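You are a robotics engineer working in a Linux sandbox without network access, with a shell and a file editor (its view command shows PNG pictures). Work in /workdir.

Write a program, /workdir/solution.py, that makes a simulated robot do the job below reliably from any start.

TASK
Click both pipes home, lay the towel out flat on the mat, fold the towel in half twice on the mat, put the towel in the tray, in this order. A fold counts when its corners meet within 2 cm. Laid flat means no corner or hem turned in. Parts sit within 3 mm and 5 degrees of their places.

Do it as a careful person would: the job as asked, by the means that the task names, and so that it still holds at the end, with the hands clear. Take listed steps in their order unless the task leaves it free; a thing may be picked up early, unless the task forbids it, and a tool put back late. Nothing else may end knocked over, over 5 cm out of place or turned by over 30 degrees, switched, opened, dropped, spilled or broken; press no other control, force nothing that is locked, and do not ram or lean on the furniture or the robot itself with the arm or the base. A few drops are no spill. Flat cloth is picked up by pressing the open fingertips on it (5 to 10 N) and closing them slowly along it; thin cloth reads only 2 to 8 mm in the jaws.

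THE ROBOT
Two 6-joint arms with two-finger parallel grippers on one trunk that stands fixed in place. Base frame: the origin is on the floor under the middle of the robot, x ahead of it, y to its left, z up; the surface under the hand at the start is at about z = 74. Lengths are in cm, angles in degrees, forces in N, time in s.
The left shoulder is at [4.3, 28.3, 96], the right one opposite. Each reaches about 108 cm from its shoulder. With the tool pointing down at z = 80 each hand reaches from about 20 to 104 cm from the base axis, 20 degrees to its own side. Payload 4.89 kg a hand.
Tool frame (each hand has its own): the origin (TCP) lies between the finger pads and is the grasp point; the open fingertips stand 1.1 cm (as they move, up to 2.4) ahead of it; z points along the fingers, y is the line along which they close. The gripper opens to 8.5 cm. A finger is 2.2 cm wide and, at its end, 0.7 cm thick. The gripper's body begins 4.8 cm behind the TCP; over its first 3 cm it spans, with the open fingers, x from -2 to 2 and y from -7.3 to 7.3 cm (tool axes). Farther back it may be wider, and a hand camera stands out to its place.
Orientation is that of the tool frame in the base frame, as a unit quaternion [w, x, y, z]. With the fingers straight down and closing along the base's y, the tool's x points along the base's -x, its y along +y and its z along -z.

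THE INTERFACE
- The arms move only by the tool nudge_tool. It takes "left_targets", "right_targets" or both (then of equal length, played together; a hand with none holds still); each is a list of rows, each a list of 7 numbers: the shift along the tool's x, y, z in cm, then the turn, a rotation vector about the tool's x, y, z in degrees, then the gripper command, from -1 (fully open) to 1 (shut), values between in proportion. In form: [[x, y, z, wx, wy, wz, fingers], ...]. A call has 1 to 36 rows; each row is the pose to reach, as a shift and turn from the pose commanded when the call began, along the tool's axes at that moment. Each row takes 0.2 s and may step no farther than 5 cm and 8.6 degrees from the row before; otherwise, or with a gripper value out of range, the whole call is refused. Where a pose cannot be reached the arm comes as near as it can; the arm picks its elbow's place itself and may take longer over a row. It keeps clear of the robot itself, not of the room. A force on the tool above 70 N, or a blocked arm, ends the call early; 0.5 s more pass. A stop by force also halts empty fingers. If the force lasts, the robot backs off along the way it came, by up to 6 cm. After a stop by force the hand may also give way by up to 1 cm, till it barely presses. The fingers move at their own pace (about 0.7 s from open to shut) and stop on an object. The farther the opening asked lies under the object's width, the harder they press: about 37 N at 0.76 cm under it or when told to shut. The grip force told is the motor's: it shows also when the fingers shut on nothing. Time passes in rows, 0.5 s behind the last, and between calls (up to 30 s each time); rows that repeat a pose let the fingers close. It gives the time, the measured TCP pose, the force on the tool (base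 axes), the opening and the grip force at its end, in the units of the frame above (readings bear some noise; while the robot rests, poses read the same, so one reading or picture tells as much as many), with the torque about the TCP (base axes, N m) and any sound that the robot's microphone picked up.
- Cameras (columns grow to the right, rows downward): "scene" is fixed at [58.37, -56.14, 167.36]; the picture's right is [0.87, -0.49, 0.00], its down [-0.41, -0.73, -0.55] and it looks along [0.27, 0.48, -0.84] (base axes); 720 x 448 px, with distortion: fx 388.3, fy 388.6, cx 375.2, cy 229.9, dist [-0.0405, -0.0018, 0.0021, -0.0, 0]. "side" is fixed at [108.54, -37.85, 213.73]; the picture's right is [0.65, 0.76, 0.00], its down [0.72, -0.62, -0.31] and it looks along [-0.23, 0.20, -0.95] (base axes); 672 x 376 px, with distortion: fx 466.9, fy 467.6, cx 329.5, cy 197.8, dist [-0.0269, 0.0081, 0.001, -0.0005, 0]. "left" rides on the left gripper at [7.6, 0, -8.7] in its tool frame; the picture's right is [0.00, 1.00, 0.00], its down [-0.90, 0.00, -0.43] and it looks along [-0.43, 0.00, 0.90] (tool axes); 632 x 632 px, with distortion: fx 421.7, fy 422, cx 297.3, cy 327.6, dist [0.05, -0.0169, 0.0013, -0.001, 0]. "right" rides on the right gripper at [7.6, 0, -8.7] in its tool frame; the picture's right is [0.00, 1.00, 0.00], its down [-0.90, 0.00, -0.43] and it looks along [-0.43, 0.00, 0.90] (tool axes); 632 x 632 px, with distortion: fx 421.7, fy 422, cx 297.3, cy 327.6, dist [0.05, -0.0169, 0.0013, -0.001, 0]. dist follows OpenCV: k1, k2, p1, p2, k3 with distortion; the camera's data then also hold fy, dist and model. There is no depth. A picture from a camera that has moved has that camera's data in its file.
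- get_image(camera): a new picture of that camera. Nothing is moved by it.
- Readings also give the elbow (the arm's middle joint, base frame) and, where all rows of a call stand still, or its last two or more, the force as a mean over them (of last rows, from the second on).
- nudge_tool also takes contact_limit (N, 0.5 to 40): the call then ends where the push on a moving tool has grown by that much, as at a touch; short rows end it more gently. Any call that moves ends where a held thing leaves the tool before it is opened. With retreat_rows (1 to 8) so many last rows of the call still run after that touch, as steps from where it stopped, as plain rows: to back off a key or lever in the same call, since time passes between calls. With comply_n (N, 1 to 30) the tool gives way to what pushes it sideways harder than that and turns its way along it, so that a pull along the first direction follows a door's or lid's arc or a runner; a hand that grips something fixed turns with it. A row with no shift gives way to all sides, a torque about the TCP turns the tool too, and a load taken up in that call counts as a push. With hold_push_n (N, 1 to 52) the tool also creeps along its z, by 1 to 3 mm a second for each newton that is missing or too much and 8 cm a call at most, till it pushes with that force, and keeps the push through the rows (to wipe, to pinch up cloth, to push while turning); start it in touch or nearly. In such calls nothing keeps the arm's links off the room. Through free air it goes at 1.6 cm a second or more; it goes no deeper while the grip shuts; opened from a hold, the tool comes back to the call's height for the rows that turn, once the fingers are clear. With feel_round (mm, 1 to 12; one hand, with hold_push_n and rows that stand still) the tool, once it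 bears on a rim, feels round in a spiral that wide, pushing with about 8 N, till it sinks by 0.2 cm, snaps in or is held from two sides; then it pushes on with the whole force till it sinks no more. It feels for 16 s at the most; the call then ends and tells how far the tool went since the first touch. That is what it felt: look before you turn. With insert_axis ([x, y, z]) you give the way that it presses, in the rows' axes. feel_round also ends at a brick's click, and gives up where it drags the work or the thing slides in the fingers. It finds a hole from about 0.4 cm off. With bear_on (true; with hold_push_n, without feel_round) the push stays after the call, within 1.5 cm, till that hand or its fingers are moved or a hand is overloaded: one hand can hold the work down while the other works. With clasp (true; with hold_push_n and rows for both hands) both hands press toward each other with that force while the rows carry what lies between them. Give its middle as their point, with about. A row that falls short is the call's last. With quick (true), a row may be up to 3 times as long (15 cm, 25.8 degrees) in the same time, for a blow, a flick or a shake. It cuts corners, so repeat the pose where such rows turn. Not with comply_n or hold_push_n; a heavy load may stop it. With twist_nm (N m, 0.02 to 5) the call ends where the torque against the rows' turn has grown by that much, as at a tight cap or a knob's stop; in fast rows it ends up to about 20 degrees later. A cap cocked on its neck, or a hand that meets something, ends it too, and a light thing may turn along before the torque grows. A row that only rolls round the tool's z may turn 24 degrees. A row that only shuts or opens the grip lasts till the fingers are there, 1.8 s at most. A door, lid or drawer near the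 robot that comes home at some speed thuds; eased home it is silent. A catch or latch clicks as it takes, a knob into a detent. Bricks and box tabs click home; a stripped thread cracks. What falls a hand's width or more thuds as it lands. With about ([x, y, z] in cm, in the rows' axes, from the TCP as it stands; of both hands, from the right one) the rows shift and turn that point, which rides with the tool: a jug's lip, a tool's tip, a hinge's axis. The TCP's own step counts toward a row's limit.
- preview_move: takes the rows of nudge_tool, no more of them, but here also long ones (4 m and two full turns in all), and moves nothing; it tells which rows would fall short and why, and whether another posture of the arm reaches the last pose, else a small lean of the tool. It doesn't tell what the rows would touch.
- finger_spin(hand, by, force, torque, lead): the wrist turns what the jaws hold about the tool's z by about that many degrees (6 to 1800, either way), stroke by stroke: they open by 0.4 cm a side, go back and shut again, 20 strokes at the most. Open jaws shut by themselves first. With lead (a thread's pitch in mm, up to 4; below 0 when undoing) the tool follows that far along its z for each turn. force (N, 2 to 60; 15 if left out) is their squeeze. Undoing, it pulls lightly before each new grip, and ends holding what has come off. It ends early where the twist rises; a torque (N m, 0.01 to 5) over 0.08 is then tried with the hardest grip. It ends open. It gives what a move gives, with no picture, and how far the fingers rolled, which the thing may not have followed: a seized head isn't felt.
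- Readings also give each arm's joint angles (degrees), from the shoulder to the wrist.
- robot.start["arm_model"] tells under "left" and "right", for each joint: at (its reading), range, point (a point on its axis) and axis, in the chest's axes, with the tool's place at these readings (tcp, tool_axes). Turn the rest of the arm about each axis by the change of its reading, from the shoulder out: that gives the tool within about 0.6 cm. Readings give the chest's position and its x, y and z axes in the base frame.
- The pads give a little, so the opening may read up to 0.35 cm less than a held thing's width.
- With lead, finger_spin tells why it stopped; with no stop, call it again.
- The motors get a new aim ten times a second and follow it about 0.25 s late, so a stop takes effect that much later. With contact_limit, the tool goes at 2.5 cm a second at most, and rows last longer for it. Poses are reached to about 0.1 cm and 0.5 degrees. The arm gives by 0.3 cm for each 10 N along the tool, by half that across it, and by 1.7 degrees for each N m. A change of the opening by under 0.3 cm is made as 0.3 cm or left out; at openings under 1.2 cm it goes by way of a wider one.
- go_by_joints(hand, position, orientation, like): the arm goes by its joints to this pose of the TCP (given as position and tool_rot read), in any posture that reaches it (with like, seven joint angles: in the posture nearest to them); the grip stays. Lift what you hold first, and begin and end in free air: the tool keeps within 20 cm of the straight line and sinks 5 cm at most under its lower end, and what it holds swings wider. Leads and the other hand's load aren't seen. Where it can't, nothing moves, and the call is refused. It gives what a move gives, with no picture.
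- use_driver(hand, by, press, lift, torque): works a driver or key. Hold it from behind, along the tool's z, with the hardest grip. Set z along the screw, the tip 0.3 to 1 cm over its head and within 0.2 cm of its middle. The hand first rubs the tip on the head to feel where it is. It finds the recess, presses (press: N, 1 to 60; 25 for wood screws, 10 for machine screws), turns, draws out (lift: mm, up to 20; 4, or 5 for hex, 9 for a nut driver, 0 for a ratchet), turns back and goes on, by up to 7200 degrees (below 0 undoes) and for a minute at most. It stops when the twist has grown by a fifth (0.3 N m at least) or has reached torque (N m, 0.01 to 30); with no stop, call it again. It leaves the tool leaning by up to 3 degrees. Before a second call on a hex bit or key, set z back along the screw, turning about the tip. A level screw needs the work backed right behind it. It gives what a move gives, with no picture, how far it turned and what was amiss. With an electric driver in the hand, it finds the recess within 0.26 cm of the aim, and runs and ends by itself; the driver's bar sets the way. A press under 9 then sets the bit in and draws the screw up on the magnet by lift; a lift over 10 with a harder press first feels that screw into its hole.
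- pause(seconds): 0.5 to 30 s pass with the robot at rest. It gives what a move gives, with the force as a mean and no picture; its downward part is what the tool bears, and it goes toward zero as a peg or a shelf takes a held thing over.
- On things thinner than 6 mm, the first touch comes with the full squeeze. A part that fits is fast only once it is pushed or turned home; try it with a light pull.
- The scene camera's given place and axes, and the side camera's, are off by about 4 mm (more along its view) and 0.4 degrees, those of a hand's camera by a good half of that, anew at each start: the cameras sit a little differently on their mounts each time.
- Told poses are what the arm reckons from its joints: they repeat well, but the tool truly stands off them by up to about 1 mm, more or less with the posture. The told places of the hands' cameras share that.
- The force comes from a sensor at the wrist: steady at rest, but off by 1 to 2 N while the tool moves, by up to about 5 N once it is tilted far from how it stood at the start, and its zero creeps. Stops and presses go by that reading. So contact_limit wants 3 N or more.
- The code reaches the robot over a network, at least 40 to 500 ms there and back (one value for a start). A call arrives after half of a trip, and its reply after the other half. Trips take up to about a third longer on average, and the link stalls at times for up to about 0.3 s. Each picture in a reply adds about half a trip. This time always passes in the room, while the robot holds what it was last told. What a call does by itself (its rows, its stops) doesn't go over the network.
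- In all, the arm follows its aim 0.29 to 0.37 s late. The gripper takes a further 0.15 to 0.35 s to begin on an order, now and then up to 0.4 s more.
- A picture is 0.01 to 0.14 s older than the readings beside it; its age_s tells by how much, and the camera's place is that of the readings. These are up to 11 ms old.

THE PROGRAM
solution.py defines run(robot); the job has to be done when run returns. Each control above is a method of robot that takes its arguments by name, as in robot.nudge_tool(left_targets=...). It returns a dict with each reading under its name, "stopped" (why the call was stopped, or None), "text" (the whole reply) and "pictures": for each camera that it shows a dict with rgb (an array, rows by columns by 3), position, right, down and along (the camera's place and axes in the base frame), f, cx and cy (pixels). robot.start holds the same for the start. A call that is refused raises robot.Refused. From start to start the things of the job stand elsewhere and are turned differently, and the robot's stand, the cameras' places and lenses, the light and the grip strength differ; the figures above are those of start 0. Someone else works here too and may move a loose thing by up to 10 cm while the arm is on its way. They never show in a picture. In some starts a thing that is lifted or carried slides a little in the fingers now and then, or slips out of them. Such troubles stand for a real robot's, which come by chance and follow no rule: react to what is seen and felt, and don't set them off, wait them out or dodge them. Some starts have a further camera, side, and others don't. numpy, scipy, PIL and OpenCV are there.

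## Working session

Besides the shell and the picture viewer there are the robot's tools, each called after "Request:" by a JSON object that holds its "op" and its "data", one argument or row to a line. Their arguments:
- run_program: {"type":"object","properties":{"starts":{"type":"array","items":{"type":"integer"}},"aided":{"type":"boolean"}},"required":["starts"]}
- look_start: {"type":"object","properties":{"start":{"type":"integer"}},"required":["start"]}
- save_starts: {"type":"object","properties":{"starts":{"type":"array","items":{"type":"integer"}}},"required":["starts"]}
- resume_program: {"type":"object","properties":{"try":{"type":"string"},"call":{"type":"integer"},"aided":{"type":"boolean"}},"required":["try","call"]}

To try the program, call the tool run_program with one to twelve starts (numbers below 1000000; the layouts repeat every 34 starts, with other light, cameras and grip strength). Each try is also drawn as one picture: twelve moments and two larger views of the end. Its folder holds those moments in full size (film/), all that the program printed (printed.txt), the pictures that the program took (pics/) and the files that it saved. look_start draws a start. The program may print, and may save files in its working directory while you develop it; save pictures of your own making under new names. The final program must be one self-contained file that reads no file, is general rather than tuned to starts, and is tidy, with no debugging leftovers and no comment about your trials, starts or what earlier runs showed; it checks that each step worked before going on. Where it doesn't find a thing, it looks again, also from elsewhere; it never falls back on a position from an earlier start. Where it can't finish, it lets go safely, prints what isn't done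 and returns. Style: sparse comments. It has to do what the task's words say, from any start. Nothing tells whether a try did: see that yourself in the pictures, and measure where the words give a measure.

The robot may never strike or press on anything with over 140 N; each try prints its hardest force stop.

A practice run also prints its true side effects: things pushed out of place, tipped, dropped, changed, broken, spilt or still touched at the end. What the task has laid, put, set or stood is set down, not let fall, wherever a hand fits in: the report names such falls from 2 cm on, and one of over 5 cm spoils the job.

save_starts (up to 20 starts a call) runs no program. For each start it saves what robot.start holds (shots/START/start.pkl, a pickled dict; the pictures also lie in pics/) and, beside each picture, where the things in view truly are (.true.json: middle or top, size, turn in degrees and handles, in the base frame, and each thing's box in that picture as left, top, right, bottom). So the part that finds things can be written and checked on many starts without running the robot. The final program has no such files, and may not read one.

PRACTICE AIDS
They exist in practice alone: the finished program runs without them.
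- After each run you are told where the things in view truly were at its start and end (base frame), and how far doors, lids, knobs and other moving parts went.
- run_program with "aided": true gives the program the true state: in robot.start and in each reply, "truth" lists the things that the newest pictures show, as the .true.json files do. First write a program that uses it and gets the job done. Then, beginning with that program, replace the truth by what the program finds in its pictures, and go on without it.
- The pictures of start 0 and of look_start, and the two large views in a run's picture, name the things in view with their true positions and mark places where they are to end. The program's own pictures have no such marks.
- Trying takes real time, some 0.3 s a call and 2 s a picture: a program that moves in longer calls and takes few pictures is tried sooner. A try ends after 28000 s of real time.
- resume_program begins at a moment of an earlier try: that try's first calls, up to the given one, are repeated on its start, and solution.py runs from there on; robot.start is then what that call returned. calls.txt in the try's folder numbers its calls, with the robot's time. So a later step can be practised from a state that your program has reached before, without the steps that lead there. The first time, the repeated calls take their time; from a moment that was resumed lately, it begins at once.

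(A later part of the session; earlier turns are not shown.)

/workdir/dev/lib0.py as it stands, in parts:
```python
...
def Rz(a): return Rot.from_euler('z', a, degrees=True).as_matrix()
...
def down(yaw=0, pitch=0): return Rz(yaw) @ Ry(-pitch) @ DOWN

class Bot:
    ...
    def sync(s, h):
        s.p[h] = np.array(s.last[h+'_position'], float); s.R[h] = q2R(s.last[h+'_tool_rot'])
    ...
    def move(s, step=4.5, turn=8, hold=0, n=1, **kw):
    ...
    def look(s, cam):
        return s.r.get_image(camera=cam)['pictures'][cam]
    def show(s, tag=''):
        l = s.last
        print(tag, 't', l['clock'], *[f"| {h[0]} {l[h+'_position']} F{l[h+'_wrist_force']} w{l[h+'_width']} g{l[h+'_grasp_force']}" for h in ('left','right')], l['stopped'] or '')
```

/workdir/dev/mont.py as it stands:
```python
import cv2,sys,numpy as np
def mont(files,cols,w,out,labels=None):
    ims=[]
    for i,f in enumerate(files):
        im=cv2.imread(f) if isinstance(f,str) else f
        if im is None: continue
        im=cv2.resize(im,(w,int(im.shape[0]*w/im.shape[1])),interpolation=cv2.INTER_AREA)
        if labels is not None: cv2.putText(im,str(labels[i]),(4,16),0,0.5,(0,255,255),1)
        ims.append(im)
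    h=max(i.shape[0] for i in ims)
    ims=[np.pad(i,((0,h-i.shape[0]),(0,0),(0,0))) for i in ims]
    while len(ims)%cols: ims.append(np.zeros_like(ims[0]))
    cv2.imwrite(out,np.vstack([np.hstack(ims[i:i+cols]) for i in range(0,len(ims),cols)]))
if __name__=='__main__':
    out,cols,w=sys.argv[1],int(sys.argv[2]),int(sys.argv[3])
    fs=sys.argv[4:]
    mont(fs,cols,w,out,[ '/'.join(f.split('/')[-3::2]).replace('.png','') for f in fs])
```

View /workdir/dev/m.png

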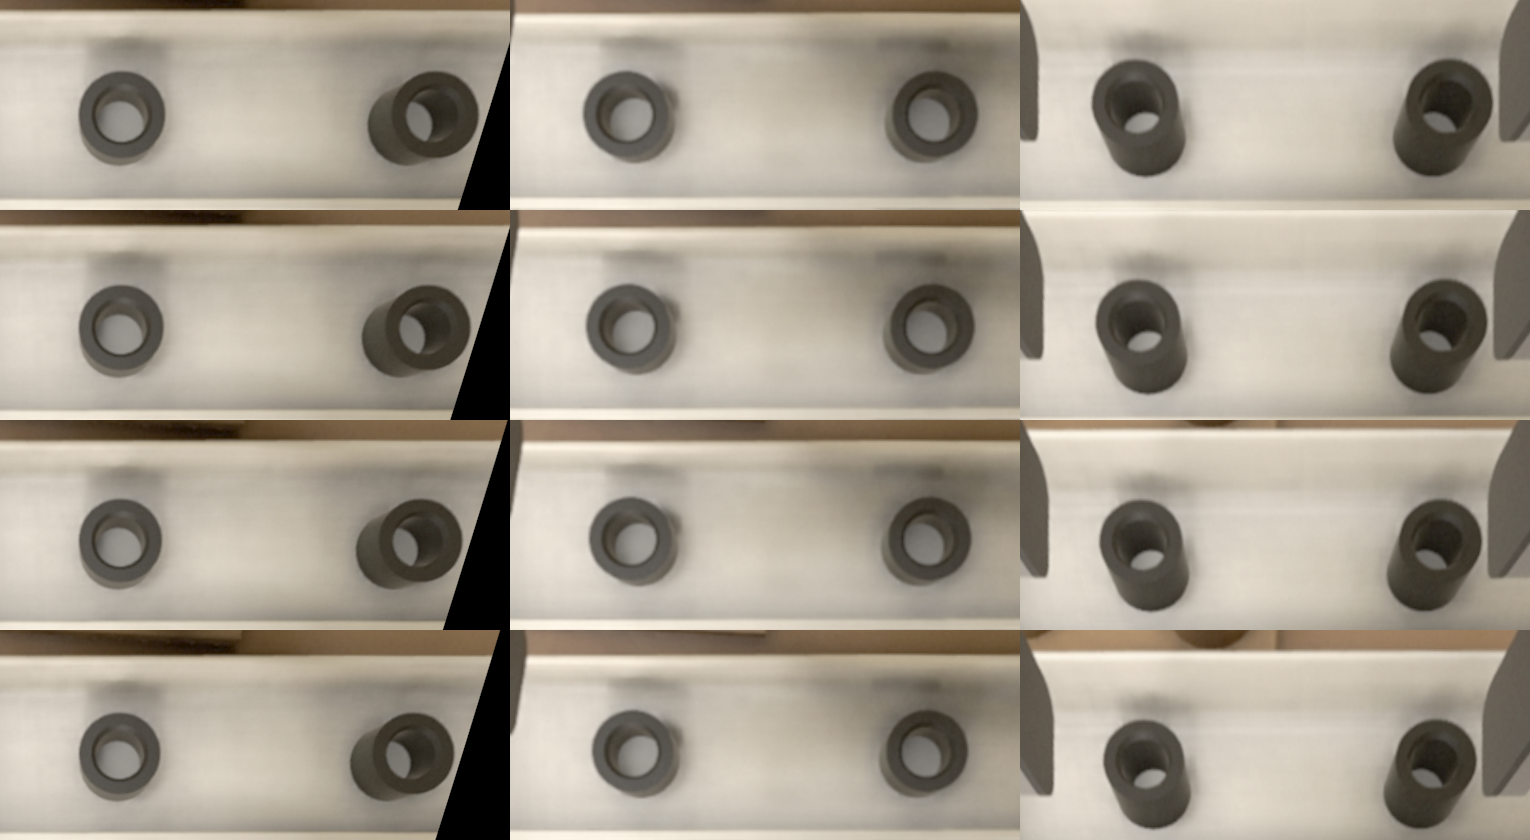

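```bash
cd /workdir; cat > dev/e2.py <<'E'
def G(w): return 1-2*w/8.5
def things(r,n): return [t for t in r['truth']['things'] if t['name']==n] if isinstance(r['truth'],dict) else [t for t in r['truth'] if t['name']==n]
def run(robot):
    b = Bot(robot)
    print(type(robot.start['truth']))
    pipes = sorted([t['centre'] for t in things(robot.start,'overflow pipe')], key=lambda c:-c[1])
    for c, s in zip(pipes, [(87.0,-27.8),(87.0,-37.8)]):
        b.move(right=([c[0],c[1],86], down(0), G(4.5)), hold=1); b.show('above')
        b.look('right')
        b.move(right=([c[0],c[1],79.0],), step=2, hold=1); b.show('down')
        b.look('right')
        b.move(right=(None,None,1), hold=1); b.show('grip')
        b.look('right')
        b.move(right=([c[0],c[1],84],), step=1.5, hold=1); b.show('up')
        b.look('right')
        b.move(right=([*s,82],), step=2, hold=1); b.show('over')
        b.look('right')
        r=b.move(right=([*s,78],), step=.5, contact_limit=5); b.show('touch'); print(r['text'])
        b.look('right')
        r=b.move(right=(None,), n=10, hold_push_n=25, feel_round=4); b.show('push'); print(r['text'])
        b.look('right')
        b.move(right=(None,None,G(4.5)), hold=1); b.show('open')
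        b.move(right=([*s,88],), hold=1); b.show('up')
        b.look('right')
E
cat dev/lib0.py dev/e2.py > solution.py
```

```text
(no output)
```

Request:
{"op": "run_program", "data": {
  "starts": [0],
  "aided": true
}}

```text
start 0: the program ran to its end; ended at 68 s after 34 calls; force stops 0; side effects: none; picture: runs/004_start0/film.png
truly, at the start (base frame, cm): overflow pipe middle [94.2, -23.0, 76.6], turned 177.0 degrees; overflow pipe middle [93.8, -30.0, 76.6], turned 177.0 degrees; towel middle [77.6, 34.7, 75.7], its own corners [[74.4, 43.0, 74.1], [81.9, 38.4, 74.1], [79.9, 20.9, 74.5], [66.4, 36.3, 74.2]], 32% lying open; mat top [79.0, 1.7, 74.3], turned -90.0 degrees; wet tray top [73.1, -32.8, 74.4], turned -90.0 degrees; tray middle [76.0, -32.8, 75.4], turned -90.0 degrees; pipe holder middle [94.0, -26.5, 74.8], turned -93.0 degrees
truly, at the end (base frame, cm): overflow pipe middle [87.1, -27.9, 76.6], turned 176.0 degrees; overflow pipe middle [87.1, -37.9, 76.6], turned 176.0 degrees; towel middle [77.6, 34.7, 75.7], its own corners [[74.4, 43.0, 74.1], [81.9, 38.4, 74.1], [79.9, 20.9, 74.5], [66.4, 36.3, 74.2]], 32% lying open; mat top [79.0, 1.7, 74.3], turned -90.0 degrees; wet tray top [73.2, -32.8, 74.4], turned -90.0 degrees; tray middle [76.1, -32.8, 75.4], turned -90.0 degrees; pipe holder middle [94.0, -26.5, 74.8], turned -93.0 degrees; leaflet middle [114.5, -23.3, 87.3], turned -81.0 degrees
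ar along as the tool got
touch t 46.5 | l [69.74, 20.84, 99.63] F[0.3, -0.1, -0.5] w8.52 g0.1 | r [87.0, -37.84, 78.48] F[1.0, -0.4, 1.7] w2.21 g36.8 stopped in row 8 (right hand): the force on the tool changed by as much as was asked; the commanded pose now lies on the row's line, as far along as the tool got
clock: 46.5
left_position: [69.74, 20.84, 99.63]
left_tool_rot: [0.0, 0.0, 1.0, 0.0]
left_wrist_force: [0.3, -0.1, -0.5]
left_ft_torque: [0.01, 0.04, 0.0]
left_width: 8.52
left_grasp_force: 0.1
left_joint angles: [6.9, 25.2, 0.0, 80.5, 105.7, 90.0, 6.9]
left_elbow: [23.9, 39.1, 134.48]
right_position: [87.0, -37.84, 78.48]
right_tool_rot: [-0.004, -0.005, 1.0, -0.002]
right_wrist_force: [1.0, -0.4, 1.7]
right_ft_torque: [0.1, 0.1, 0.01]
right_width: 2.21
right_grasp_force: 36.8
right_joint angles: [-6.5, 55.5, 0.0, 60.6, 115.7, 90.2, -7.0]
right_elbow: [40.89, -45.33, 120.0]
right joints allow a turn about the tool's z of: [180.0, -160.0]
chest position: [0.01, 0.0, 96.01]
chest axes: [[1.0, 0.0, 0.0], [0.0, 1.0, 0.0], [0.0, 0.0, 1.0]]
stopped in row 8 (right hand): the force on the tool changed by as much as was asked; the commanded pose now lies on the row's line, as far along as the tool got
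push t 64.0 | l [69.72, 20.84, 99.65] F[-0.2, -0.3, -0.5] w8.52 g0.1 | r [86.97, -37.83, 78.45] F[1.9, -1.8, 8.5] w2.21 g36.9 
clock: 64.0
left_position: [69.72, 20.84, 99.65]
left_tool_rot: [0.0, 0.0, 1.0, 0.0]
left_wrist_force: [-0.2, -0.3, -0.5]
left_mean force: [0.19, -0.22, -0.5]
left_ft_torque: [0.04, -0.03, -0.01]
left_width: 8.52
left_grasp_force: 0.1
left_joint angles: [6.9, 25.2, 0.0, 80.5, 105.7, 90.0, 6.9]
left_elbow: [23.9, 39.1, 134.48]
right_position: [86.97, -37.83, 78.45]
right_tool_rot: [-0.001, 0.003, 1.0, -0.002]
right_wrist_force: [1.9, -1.8, 8.5]
right_mean force: [0.25, -0.64, 8.02]
right_ft_torque: [0.02, 0.05, 0.01]
right_width: 2.21
right_grasp_force: 36.9
right_joint angles: [-6.5, 55.4, 0.0, 61.2, 116.5, 90.3, -6.2]
right_elbow: [40.8, -45.21, 120.21]
right joints allow a turn about the tool's z of: [180.0, -160.0]
the right tool went since the first touch: [-0.03, 0.02, 0.0]
chest position: [-0.01, 0.01, 96.01]
chest axes: [[1.0, 0.0, 0.0002], [0.0, 1.0, -0.0001], [-0.0002, 0.0001, 1.0]]
open t 66.1 | l [69.74, 20.83, 99.63] F[0.4, -0.4, -0.6] w8.52 g0.0 | r [86.97, -37.83, 78.47] F[0.7, -0.6, 0.6] w4.51 g0.1 
up t 67.7 | l [69.74, 20.83, 99.63] F[0.1, -0.2, -0.7] w8.52 g0.1 | r [86.85, -37.81, 87.5] F[0.6, -0.2, -0.2] w4.56 g0.1
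```

```bash
cd /workdir; grep -vE '^(left_|right_|chest|clock|right joints)' runs/004_start0/printed.txt | sed 's/| l [^|]*//' | cut -c1-250; python3 dev/mont.py dev/m.png 4 480 $(ls runs/004_start0/pics/*right.png | sed -n 2,9p)
```

```text
<class 'list'>
above t 2.8 | r [94.23, -22.92, 85.93] F[0.3, 0.0, -0.3] w4.49 g0.0 
down t 4.7 | r [94.17, -22.93, 78.96] F[0.0, 0.3, 0.7] w4.49 g0.0 
grip t 6.6 | r [94.18, -22.93, 78.97] F[-0.1, 0.0, 0.5] w2.21 g36.9 
up t 8.5 | r [94.2, -22.92, 83.97] F[0.9, -0.3, -0.3] w2.21 g36.8 
over t 10.6 | r [86.99, -27.79, 82.02] F[0.8, 0.1, -0.1] w2.21 g37.3 
STOPPED stopped in row 8 (right hand): the force on the tool changed by as much as was asked; the commanded pose now lies on the row's line, as far along as the tool got
touch t 13.1 | r [87.01, -27.78, 78.96] F[0.1, -0.4, 1.3] w2.21 g37.4 stopped in row 8 (right hand): the force on the tool changed by as much as was asked; the commanded pose now lies on the row's line, as far along as the tool got
stopped in row 8 (right hand): the force on the tool changed by as much as was asked; the commanded pose now lies on the row's line, as far along as the tool got
push t 30.6 | r [86.96, -27.79, 78.94] F[2.2, -0.6, 7.3] w2.21 g37.2 
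the right tool went since the first touch: [-0.05, -0.01, 0.0]
open t 32.9 | r [86.95, -27.78, 78.92] F[0.9, -0.5, -0.1] w4.56 g0.0 
up t 34.5 | r [86.96, -27.83, 87.51] F[0.5, -0.1, -0.1] w4.56 g0.0 
above t 36.0 | r [93.75, -29.98, 85.49] F[0.2, -0.6, 0.3] w4.51 g0.0 
down t 37.9 | r [93.73, -29.98, 78.5] F[0.7, 0.0, 0.7] w4.51 g0.0 
grip t 39.8 | r [93.73, -29.99, 78.5] F[0.3, 0.0, 0.8] w2.21 g36.6 
up t 41.7 | r [93.76, -29.98, 83.52] F[0.5, -0.4, -0.2] w2.21 g36.6 
over t 44.0 | r [87.04, -37.89, 81.65] F[1.4, 0.2, -0.2] w2.21 g37.1 
STOPPED stopped in row 8 (right hand): the force on the tool changed by as much as was asked; the commanded pose now lies on the row's line, as far along as the tool got
touch t 46.5 | r [87.0, -37.84, 78.48] F[1.0, -0.4, 1.7] w2.21 g36.8 stopped in row 8 (right hand): the force on the tool changed by as much as was asked; the commanded pose now lies on the row's line, as far along as the tool got
stopped in row 8 (right hand): the force on the tool changed by as much as was asked; the commanded pose now lies on the row's line, as far along as the tool got
push t 64.0 | r [86.97, -37.83, 78.45] F[1.9, -1.8, 8.5] w2.21 g36.9 
the right tool went since the first touch: [-0.03, 0.02, 0.0]
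open t 66.1 | r [86.97, -37.83, 78.47] F[0.7, -0.6, 0.6] w4.51 g0.1 
up t 67.7 | r [86.85, -37.81, 87.5] F[0.6, -0.2, -0.2] w4.56 g0.1 
```

View /workdir/dev/m.png

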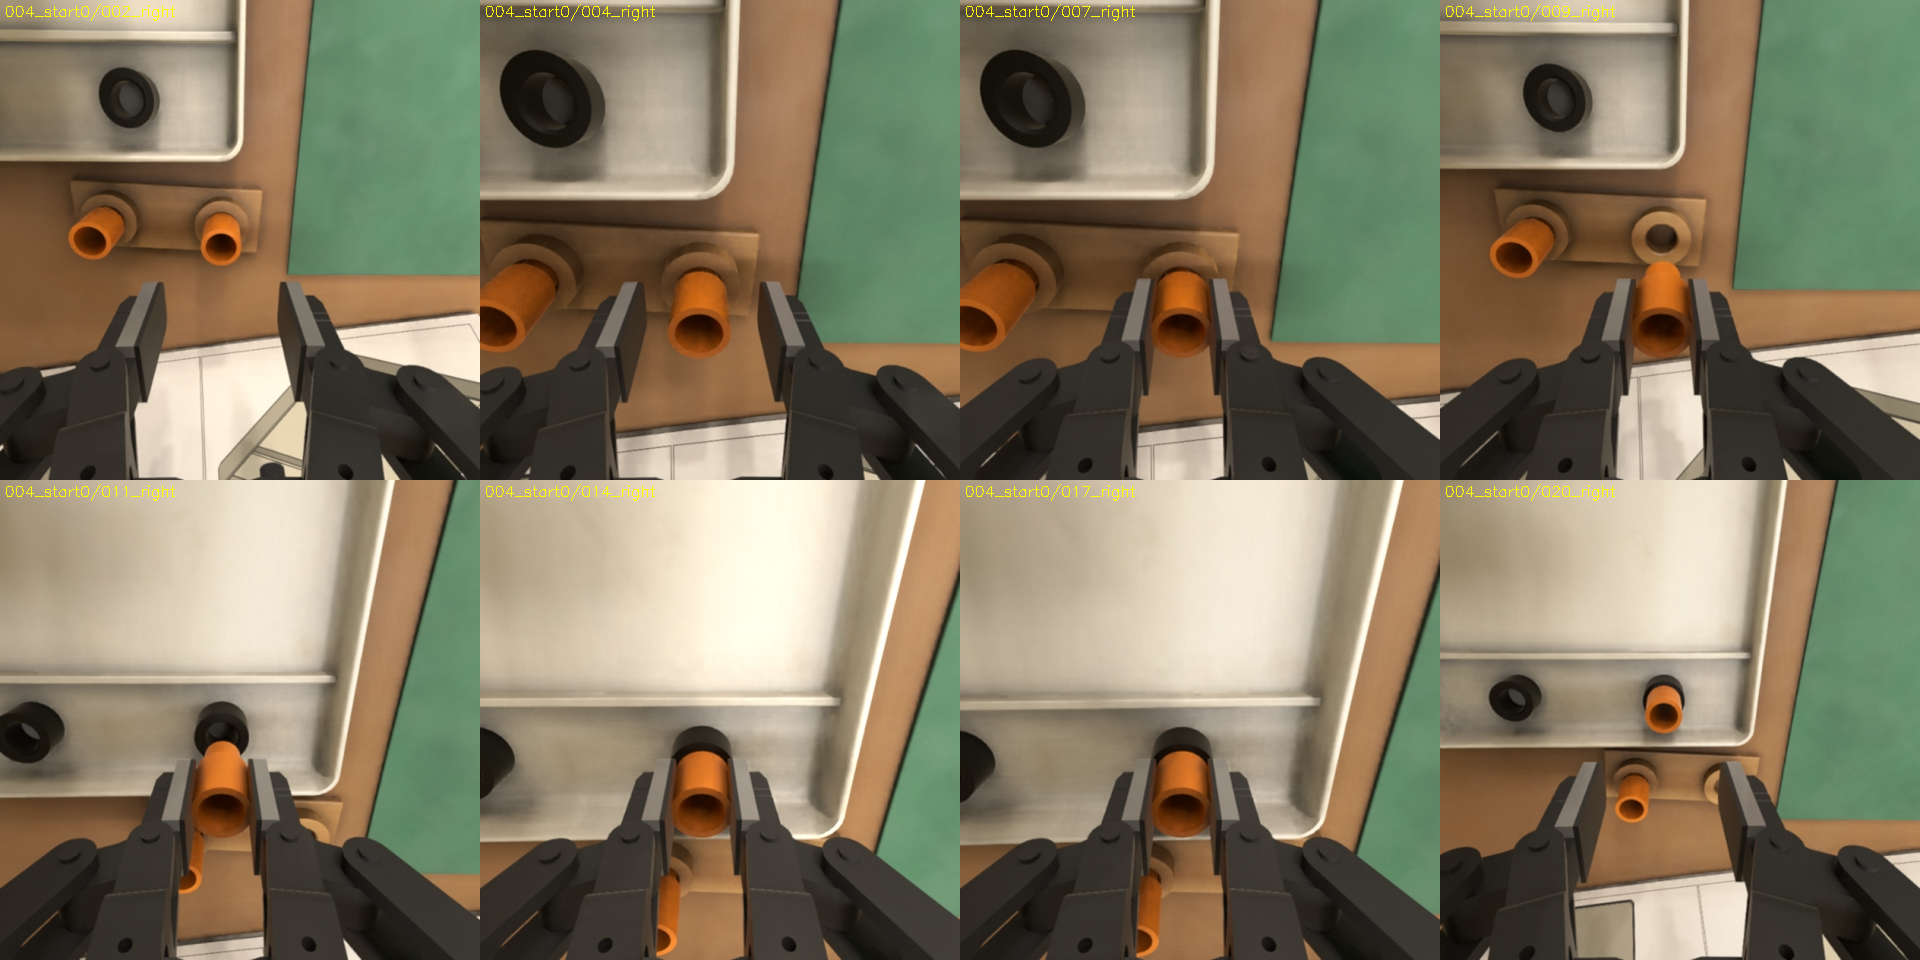

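```bash
cd /workdir; head -14 runs/004_start0/calls.txt; cat > dev/e3.py <<'E'
def G(w): return 1-2*w/8.5
def extra(r):
    return {k:v for k,v in r.items() if not any(k.startswith(p) for p in ('left_','right_','chest','clock','text','truth','pictures','left joints','right joints'))}
def run(robot):
    b = Bot(robot); b.g['right']=1
    b.show('start')
    for f in (10,15,20,25,30,35):
        r=b.move(right=(None,), n=8, hold_push_n=f); b.show('push%d'%f); print(extra(r), r['right_mean force'])
    b.look('right')
    p=b.p['right'].copy()
    r=b.move(right=(p+[0,0,1.5],), step=.15, contact_limit=5); b.show('pull');print(extra(r))
    r=robot.pause(seconds=1); print(r['text'])
    b.look('right')
E
cat dev/lib0.py dev/e3.py > solution.py
```

```text
1 2.8 s nudge_tool
2 2.9 s get_image
3 4.7 s nudge_tool
4 4.8 s get_image
5 6.6 s nudge_tool
6 6.7 s get_image
7 8.5 s nudge_tool
8 8.6 s get_image
9 10.6 s nudge_tool
10 10.7 s get_image
11 13.1 s nudge_tool
12 13.1 s get_image
13 30.6 s nudge_tool
14 30.6 s get_image
```

Request:
{"op": "resume_program", "data": {
  "try": "004_start0",
  "call": 11,
  "aided": true
}}

```text
start 0: the program ran to its end; ended at 32 s after 10 calls; force stops 0; side effects: wet pipe0 is still touched; picture: runs/005_start0/film.png
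truly, at the start (base frame, cm): overflow pipe middle [94.2, -23.0, 76.6], turned 177.0 degrees; overflow pipe middle [93.8, -30.0, 76.6], turned 177.0 degrees; towel middle [77.6, 34.7, 75.7], its own corners [[74.4, 43.0, 74.1], [81.9, 38.4, 74.1], [79.9, 20.9, 74.5], [66.4, 36.3, 74.2]], 32% lying open; mat top [79.0, 1.7, 74.3], turned -90.0 degrees; wet tray top [73.1, -32.8, 74.4], turned -90.0 degrees; tray middle [76.0, -32.8, 75.4], turned -90.0 degrees; pipe holder middle [94.0, -26.5, 74.8], turned -93.0 degrees
truly, at the end (base frame, cm): overflow pipe middle [87.2, -27.8, 76.4], turned 176.0 degrees; overflow pipe middle [93.8, -30.0, 76.6], turned 177.0 degrees; towel middle [77.6, 34.7, 75.7], its own corners [[74.4, 43.0, 74.1], [81.9, 38.4, 74.1], [79.9, 20.9, 74.5], [66.4, 36.3, 74.2]], 32% lying open; mat top [79.0, 1.7, 74.3], turned -90.0 degrees; wet tray top [73.3, -32.7, 74.4], turned -90.0 degrees; pipe holder middle [94.0, -26.5, 74.8], turned -93.0 degrees; tray middle [76.2, -32.7, 75.4], turned -90.0 degrees; leaflet middle [114.5, -23.3, 87.3], turned -81.0 degrees
start t 13.1 | l [69.74, 20.84, 99.63] F[-0.1, -0.1, 0.1] w8.52 g0.1 | r [87.03, -27.79, 78.94] F[0.1, -0.4, 1.3] w2.21 g37.0 stopped in row 8 (right hand): the force on the tool changed by as much as was asked; the commanded pose now lies on the row's line, as far along as the tool got
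push10 t 15.4 | l [69.71, 20.84, 99.66] F[0.0, 0.1, 0.2] w8.52 g0.1 | r [87.01, -27.8, 78.83] F[-2.1, -0.5, 10.1] w2.21 g36.7 
{'stopped': None, 'heard': 'snap'} [-1.9, -0.74, 8.38]
push15 t 17.8 | l [69.7, 20.85, 99.67] F[-0.1, -0.1, 0.1] w8.52 g0.1 | r [87.03, -27.79, 78.83] F[-3.8, -1.1, 15.5] w2.21 g36.6 
{'stopped': None} [-3.45, -0.9, 14.4]
push20 t 20.2 | l [69.7, 20.84, 99.68] F[0.1, -0.2, 0.2] w8.52 g0.1 | r [87.05, -27.79, 78.83] F[-5.7, -1.1, 20.9] w2.21 g36.9 
{'stopped': None} [-5.04, -1.28, 19.3]
push25 t 22.6 | l [69.69, 20.84, 99.68] F[-0.5, -0.3, -0.2] w8.52 g0.1 | r [87.05, -27.78, 78.83] F[-4.3, -2.4, 24.6] w2.21 g36.7 
{'stopped': None} [-4.4, -2.23, 24.15]
push30 t 25.0 | l [69.68, 20.85, 99.7] F[0.1, 0.2, 0.2] w8.52 g0.1 | r [87.06, -27.78, 78.83] F[-5.6, -2.2, 29.9] w2.21 g36.5 
{'stopped': None} [-5.56, -2.46, 29.05]
push35 t 27.3 | l [69.66, 20.85, 99.71] F[0.1, 0.1, -0.1] w8.52 g0.1 | r [87.09, -27.77, 78.82] F[-7.4, -2.5, 34.9] w2.21 g36.4 
{'stopped': None} [-7.38, -2.56, 34.23]
pull t 30.2 | l [69.75, 20.83, 99.65] F[0.1, -0.2, 0.4] w8.52 g0.1 | r [87.12, -27.76, 78.81] F[0.5, -1.5, 7.6] w2.21 g35.8 
{'stopped': None}
clock: 31.8
left_position: [69.75, 20.83, 99.65]
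left_tool_rot: [0.0, 0.0, 1.0, 0.0]
left_wrist_force: [-0.2, -0.1, -0.2]
left_mean force: [0.02, -0.19, 0.01]
left_ft_torque: [0.01, -0.02, 0.01]
left_width: 8.52
left_grasp_force: 0.0
left_joint angles: [6.9, 25.2, 0.0, 80.5, 105.7, 90.0, 6.9]
left_elbow: [23.9, 39.1, 134.48]
right_position: [87.12, -27.75, 78.81]
right_tool_rot: [0.005, 0.001, 1.0, -0.001]
right_wrist_force: [1.0, -1.6, 7.8]
right_mean force: [0.69, -1.53, 7.71]
right_ft_torque: [0.03, -0.02, 0.04]
right_width: 2.21
right_grasp_force: 37.4
right_joint angles: [0.6, 56.6, 0.0, 58.3, 115.4, 90.1, 0.7]
right_elbow: [41.51, -40.9, 119.39]
chest position: [-0.01, -0.01, 96.0]
chest axes: [[1.0, 0.0, 0.0002], [0.0, 1.0, 0.0], [-0.0002, 0.0, 1.0]]
```

```bash
cd /workdir; cat >> dev/lib0.py <<'E'
def G(w): return 1-2*w/8.5
def extra(r):
    return {k:v for k,v in r.items() if not any(k.startswith(p) for p in ('left_','right_','chest','clock','text','truth','pictures','left joints','right joints'))}
def things(r,n): return [t for t in r['truth'] if t['name']==n]
def towel(b,tag=''):
    r=b.r.get_image(camera='side'); t=things(r,'towel')
    if t: print(tag,'TOWEL',t[0]['own_corners'],'top',t[0]['top_z'],'open',t[0]['lies_open'])
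    return t[0] if t else None
def tips(w): return np.interp(w,[0,2,4.5,6.5,8.5],[2.4,2.38,2.15,1.75,1.1])
E
cat > dev/e4.py <<'E'
def pinch(b,h,xy,yaw,w=3.0,z=74.2,push=7):
    R=down(yaw)
    b.move(**{h:([*xy,z+8],R,G(w))},hold=1); b.sync(h)
    b.look(h)
    b.move(**{h:([*xy,z+3.5],)},hold=1)
    r=b.move(**{h:([*xy,z+1],)},step=.4,contact_limit=4); b.show('touch')
    b.look(h)
    r=b.move(**{h:(None,)},n=4,hold_push_n=push); b.show('press')
    t=time.time()
    r=b.move(**{h:(None,None,1)},n=10,hold=2,hold_push_n=push); b.show('closed'); print(time.time()-t)
    b.look(h)
    b.move(**{h:(b.p[h]+[0,0,3],)},step=1,hold=1); b.show('lifted'); b.sync(h)
    b.look(h)
def run(robot):
    b = Bot(robot)
    pinch(b,'left',(68.2,35.8),20)
    towel(b)
    pinch(b,'right',(78.5,22.6),0,z=74.4)
    towel(b)
    t=time.time()
    b.move(left=([74,36,110],down(0)),right=([74,14,110],down(0)),step=2.5,hold=1);b.show();print(time.time()-t)
    towel(b); b.look('scene'); b.look('left'); b.look('right')
    b.move(left=([80,14,112],down(0)),right=([80,-11,112],down(0)),step=2.5,hold=1);b.show();print(time.time()-t)
    towel(b); b.look('scene'); b.look('left'); b.look('right')
E
cat dev/lib0.py dev/e4.py > solution.py
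```

```text
(no output)
```

Request:
{"op": "run_program", "data": {
  "starts": [0],
  "aided": true
}}

```text
start 0: the program ran to its end; ended at 33 s after 32 calls; force stops 0; side effects: none; picture: runs/006_start0/film.png
truly, at the start (base frame, cm): overflow pipe middle [94.2, -23.0, 76.6], turned 177.0 degrees; overflow pipe middle [93.8, -30.0, 76.6], turned 177.0 degrees; towel middle [77.6, 34.7, 75.7], its own corners [[74.4, 43.0, 74.1], [81.9, 38.4, 74.1], [79.9, 20.9, 74.5], [66.4, 36.3, 74.2]], 32% lying open; mat top [79.0, 1.7, 74.3], turned -90.0 degrees; wet tray top [73.1, -32.8, 74.4], turned -90.0 degrees; tray middle [76.0, -32.8, 75.4], turned -90.0 degrees; pipe holder middle [94.0, -26.5, 74.8], turned -93.0 degrees
truly, at the end (base frame, cm): overflow pipe middle [94.2, -23.0, 76.6], turned 177.0 degrees; overflow pipe middle [93.8, -30.0, 76.6], turned 177.0 degrees; towel middle [77.3, 35.0, 75.6], its own corners [[74.4, 43.0, 74.1], [81.9, 38.4, 74.1], [79.9, 20.9, 74.5], [65.7, 38.2, 74.2]], 36% lying open; mat top [79.0, 1.7, 74.3], turned -90.0 degrees; wet tray top [73.1, -32.8, 74.4], turned -90.0 degrees; pipe holder middle [94.0, -26.5, 74.8], turned -93.0 degrees; tray middle [76.0, -32.8, 75.4], turned -90.0 degrees; leaflet middle [114.5, -23.3, 87.3], turned -81.0 degrees
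STOPPED stopped in row 6 (left hand): the force on the tool changed by as much as was asked; the commanded pose now lies on the row's line, as far along as the tool got
touch t 5.2 | l [68.28, 35.76, 76.68] F[-0.3, 0.1, 1.9] w3.05 g0.2 | r [60.2, -28.02, 102.01] F[0.4, 0.1, 0.2] w8.52 g0.0 stopped in row 6 (left hand): the force on the tool changed by as much as was asked; the commanded pose now lies on the row's line, as far along as the tool got
press t 6.9 | l [68.29, 35.74, 76.63] F[-0.8, 0.2, 6.2] w3.05 g0.5 | r [60.19, -28.02, 102.01] F[0.4, 0.1, 0.1] w8.52 g0.0 
closed t 10.7 | l [68.29, 35.72, 76.69] F[-1.2, -1.0, 6.7] w0.0 g30.1 | r [60.19, -28.02, 102.01] F[0.2, 0.0, 0.1] w8.52 g0.0 
9.381584644317627
lifted t 12.4 | l [68.29, 35.81, 79.38] F[-0.1, -0.7, -0.3] w0.0 g29.6 | r [60.21, -28.01, 102.0] F[0.4, 0.0, 0.2] w8.52 g0.0 
 TOWEL [[74.4, 43.0, 74.1], [81.9, 38.4, 74.1], [79.9, 20.9, 74.5], [65.7, 38.2, 74.2]] top 79.7 open 0.36
touch t 20.0 | l [68.29, 35.78, 79.38] F[-0.2, 0.0, -0.4] w0.0 g29.5 | r [76.38, 17.11, 81.7] F[0.7, 0.0, 0.2] w3.0 g0.0 
press t 21.7 | l [68.28, 35.78, 79.38] F[0.0, 0.0, -0.4] w0.0 g29.2 | r [76.36, 17.11, 80.62] F[0.6, -0.4, 0.3] w3.0 g0.1 
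closed t 24.9 | l [68.28, 35.78, 79.38] F[-0.4, -0.1, -0.5] w0.0 g29.5 | r [76.36, 17.07, 77.54] F[0.7, -0.1, 0.6] w0.0 g30.2 
3.2466704845428467
lifted t 26.6 | l [68.28, 35.78, 79.38] F[-0.5, 0.0, -0.5] w0.0 g30.0 | r [76.37, 17.08, 80.5] F[0.2, -0.6, -0.2] w0.0 g29.6 
 TOWEL [[74.4, 43.0, 74.1], [81.9, 38.4, 74.1], [79.9, 20.9, 74.5], [65.7, 38.2, 74.2]] top 79.7 open 0.36
 t 29.0 | l [70.9, 35.86, 93.48] F[0.0, -0.5, -0.6] w0.0 g29.8 | r [75.28, 15.75, 92.98] F[0.5, -0.6, -0.1] w0.0 g29.8 
3.401014804840088
 TOWEL [[74.4, 43.0, 74.1], [81.9, 38.4, 74.1], [79.9, 20.9, 74.5], [65.7, 38.2, 74.2]] top 79.7 open 0.36
 t 32.9 | l [80.96, 15.36, 95.51] F[-0.4, -0.3, -0.8] w0.0 g29.8 | r [81.3, -9.31, 94.92] F[0.7, 0.0, 0.6] w0.0 g29.9 
9.84907341003418
 TOWEL [[74.4, 43.0, 74.1], [81.9, 38.4, 74.1], [79.9, 20.9, 74.5], [65.7, 38.2, 74.2]] top 79.7 open 0.36
```

```bash
cd /workdir; python3 dev/mont.py dev/m.png 4 480 $(ls runs/006_start0/pics/*.png | sed -n 5,16p)
```

```text
(no output)
```

View /workdir/dev/m.png

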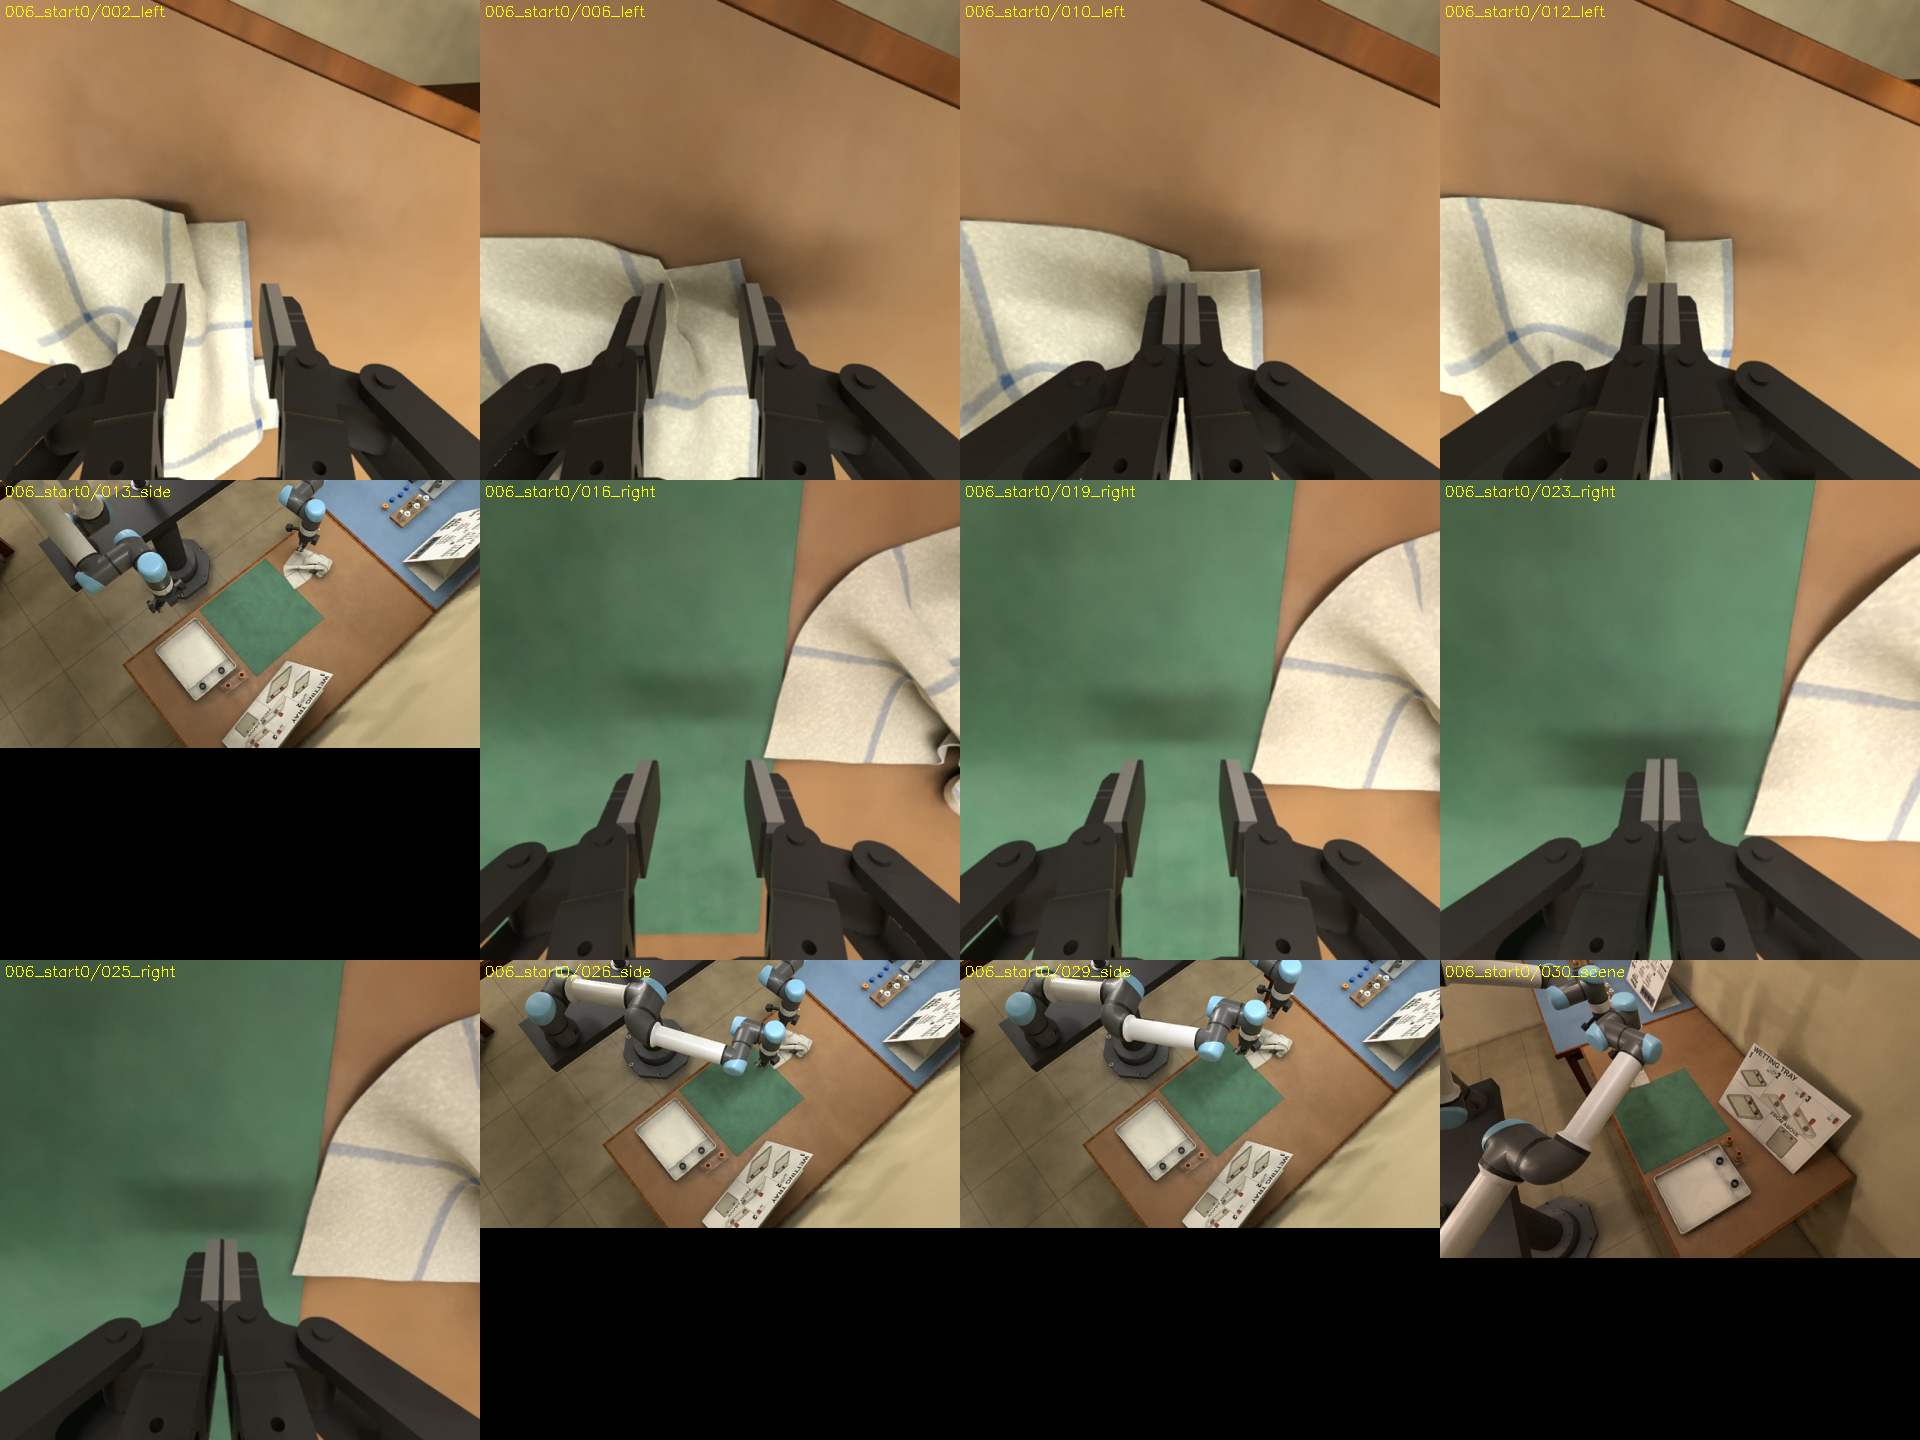

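```bash
cd /workdir; cat > dev/e4.py <<'E'
def pinch(b,h,xy,yaw,w=3.0,z=74.2,push=7,n=10,obs=None):
    R=down(yaw)
    r=b.move(**{h:([*xy,z+5],R,G(w))},hold=1); print(extra(r)); b.sync(h)
    r=b.move(**{h:([*xy,z+0.5],)},step=.5,contact_limit=4); b.show('touch')
    r=b.move(**{h:(None,)},n=4,hold_push_n=push); b.show('press')
    b.look(h); b.look(obs)
    t=time.time()
    r=b.move(**{h:(None,None,G(w/2))},n=n//2,hold=0,hold_push_n=push); b.show('half'); print(time.time()-t)
    b.look(h); b.look(obs)
    r=b.move(**{h:(None,None,1)},n=n//2,hold=2,hold_push_n=push); b.show('closed'); print(time.time()-t)
    b.look(h); b.look(obs)
    b.move(**{h:(b.p[h]+[0,0,4],)},step=1,hold=1); b.show('lifted'); b.sync(h)
    b.look(h); b.look(obs)
def run(robot):
    b = Bot(robot)
    r=b.move(right=([78,5,81],Rz(90)@down(0,35)),hold=1); print(extra(r)); b.show()
    pinch(b,'left',(77.8,23.5),90,w=3,obs='right')
    towel(b)
    t=time.time()
    r=b.move(left=([78,22,95],),right=([78,-5,88],),step=2.5,hold=1);b.show();print(time.time()-t,extra(r))
    towel(b); b.look('right')
    r=b.move(left=([78,15,120],),right=([78,-20,100],),step=2.5,hold=1);b.show();print(time.time()-t,extra(r))
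    towel(b); b.look('right'); b.look('scene')
E
cat dev/lib0.py dev/e4.py > solution.py
```

```text
(no output)
```

Request:
{"op": "run_program", "data": {
  "starts": [0],
  "aided": true
}}

```text
start 0: the program ran to its end; ended at 25 s after 23 calls; force stops 0; side effects: wick is still touched; picture: runs/007_start0/film.png
truly, at the start (base frame, cm): overflow pipe middle [94.2, -23.0, 76.6], turned 177.0 degrees; overflow pipe middle [93.8, -30.0, 76.6], turned 177.0 degrees; towel middle [77.6, 34.7, 75.7], its own corners [[74.4, 43.0, 74.1], [81.9, 38.4, 74.1], [79.9, 20.9, 74.5], [66.4, 36.3, 74.2]], 32% lying open; mat top [79.0, 1.7, 74.3], turned -90.0 degrees; wet tray top [73.1, -32.8, 74.4], turned -90.0 degrees; tray middle [76.0, -32.8, 75.4], turned -90.0 degrees; pipe holder middle [94.0, -26.5, 74.8], turned -93.0 degrees
truly, at the end (base frame, cm): overflow pipe middle [94.2, -23.0, 76.6], turned 177.0 degrees; overflow pipe middle [93.8, -30.0, 76.6], turned 177.0 degrees; towel middle [77.9, 15.4, 97.4], its own corners [[74.4, 20.8, 78.5], [80.5, 10.9, 89.8], [78.0, 12.6, 117.8], [72.8, 14.2, 91.8]], 13% lying open; mat top [79.0, 1.7, 74.3], turned -90.0 degrees; wet tray top [73.1, -32.8, 74.4], turned -90.0 degrees; tray middle [76.0, -32.8, 75.4], turned -90.0 degrees; pipe holder middle [94.0, -26.5, 74.8], turned -93.0 degrees; leaflet middle [114.5, -23.3, 87.3], turned -81.0 degrees
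{'stopped': None}
 t 3.4 | l [69.74, 20.86, 99.61] F[0.0, -0.5, 0.0] w8.52 g0.1 | r [77.93, 5.04, 80.98] F[1.3, -0.3, 1.0] w8.52 g0.0 
{'stopped': None}
STOPPED stopped in row 8 (left hand): the force on the tool changed by as much as was asked; the commanded pose now lies on the row's line, as far along as the tool got
touch t 9.0 | l [77.83, 23.54, 76.62] F[-0.6, 0.2, 1.3] w3.0 g0.3 | r [77.96, 5.03, 80.98] F[1.1, -0.3, 1.0] w8.52 g0.1 stopped in row 8 (left hand): the force on the tool changed by as much as was asked; the commanded pose now lies on the row's line, as far along as the tool got
press t 10.6 | l [77.82, 23.57, 76.59] F[-0.4, -0.4, 6.2] w3.0 g0.6 | r [77.95, 5.03, 80.99] F[0.8, -0.2, 1.1] w8.52 g0.0 
half t 13.4 | l [77.84, 23.52, 76.6] F[-1.5, 0.2, 6.1] w1.44 g0.4 | r [77.95, 5.03, 80.99] F[0.8, -0.6, 1.1] w8.52 g0.0 
6.999002456665039
closed t 16.7 | l [77.83, 23.55, 76.58] F[1.4, 0.5, 7.1] w0.17 g36.8 | r [77.95, 5.03, 80.99] F[0.9, -0.4, 0.8] w8.52 g0.0 
17.385306358337402
lifted t 18.7 | l [77.82, 23.52, 80.21] F[0.0, -0.4, -0.4] w0.17 g36.5 | r [77.96, 5.03, 80.98] F[1.0, -0.5, 0.9] w8.52 g0.1 
 TOWEL [[74.4, 42.9, 74.1], [81.9, 38.4, 74.1], [77.8, 21.2, 78.0], [66.4, 36.3, 74.2]] top 79.8 open 0.32
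 t 21.3 | l [77.99, 21.97, 95.02] F[-0.1, -0.7, -0.8] w0.17 g36.3 | r [77.94, -5.01, 87.96] F[1.8, 0.0, 0.4] w8.52 g0.0 
6.037976503372192 {'stopped': None}
 TOWEL [[75.4, 43.3, 74.1], [81.9, 37.9, 74.1], [78.0, 19.6, 92.9], [65.4, 27.9, 74.2]] top 93.7 open 0.32
 t 24.7 | l [77.97, 14.95, 119.97] F[-0.2, -0.5, -1.0] w0.17 g37.0 | r [78.0, -20.06, 99.89] F[1.6, -0.4, 0.4] w8.52 g0.0 
17.559595823287964 {'stopped': None}
 TOWEL [[74.2, 21.5, 78.6], [81.0, 11.8, 89.7], [77.9, 12.6, 117.9], [74.0, 15.1, 91.7]] top 118.7 open 0.13
```

```bash
cd /workdir; python3 dev/mont.py dev/m.png 4 480 $(ls runs/007_start0/pics/*.png | grep -v side| sed -n 4,16p)
```

```text
(no output)
```

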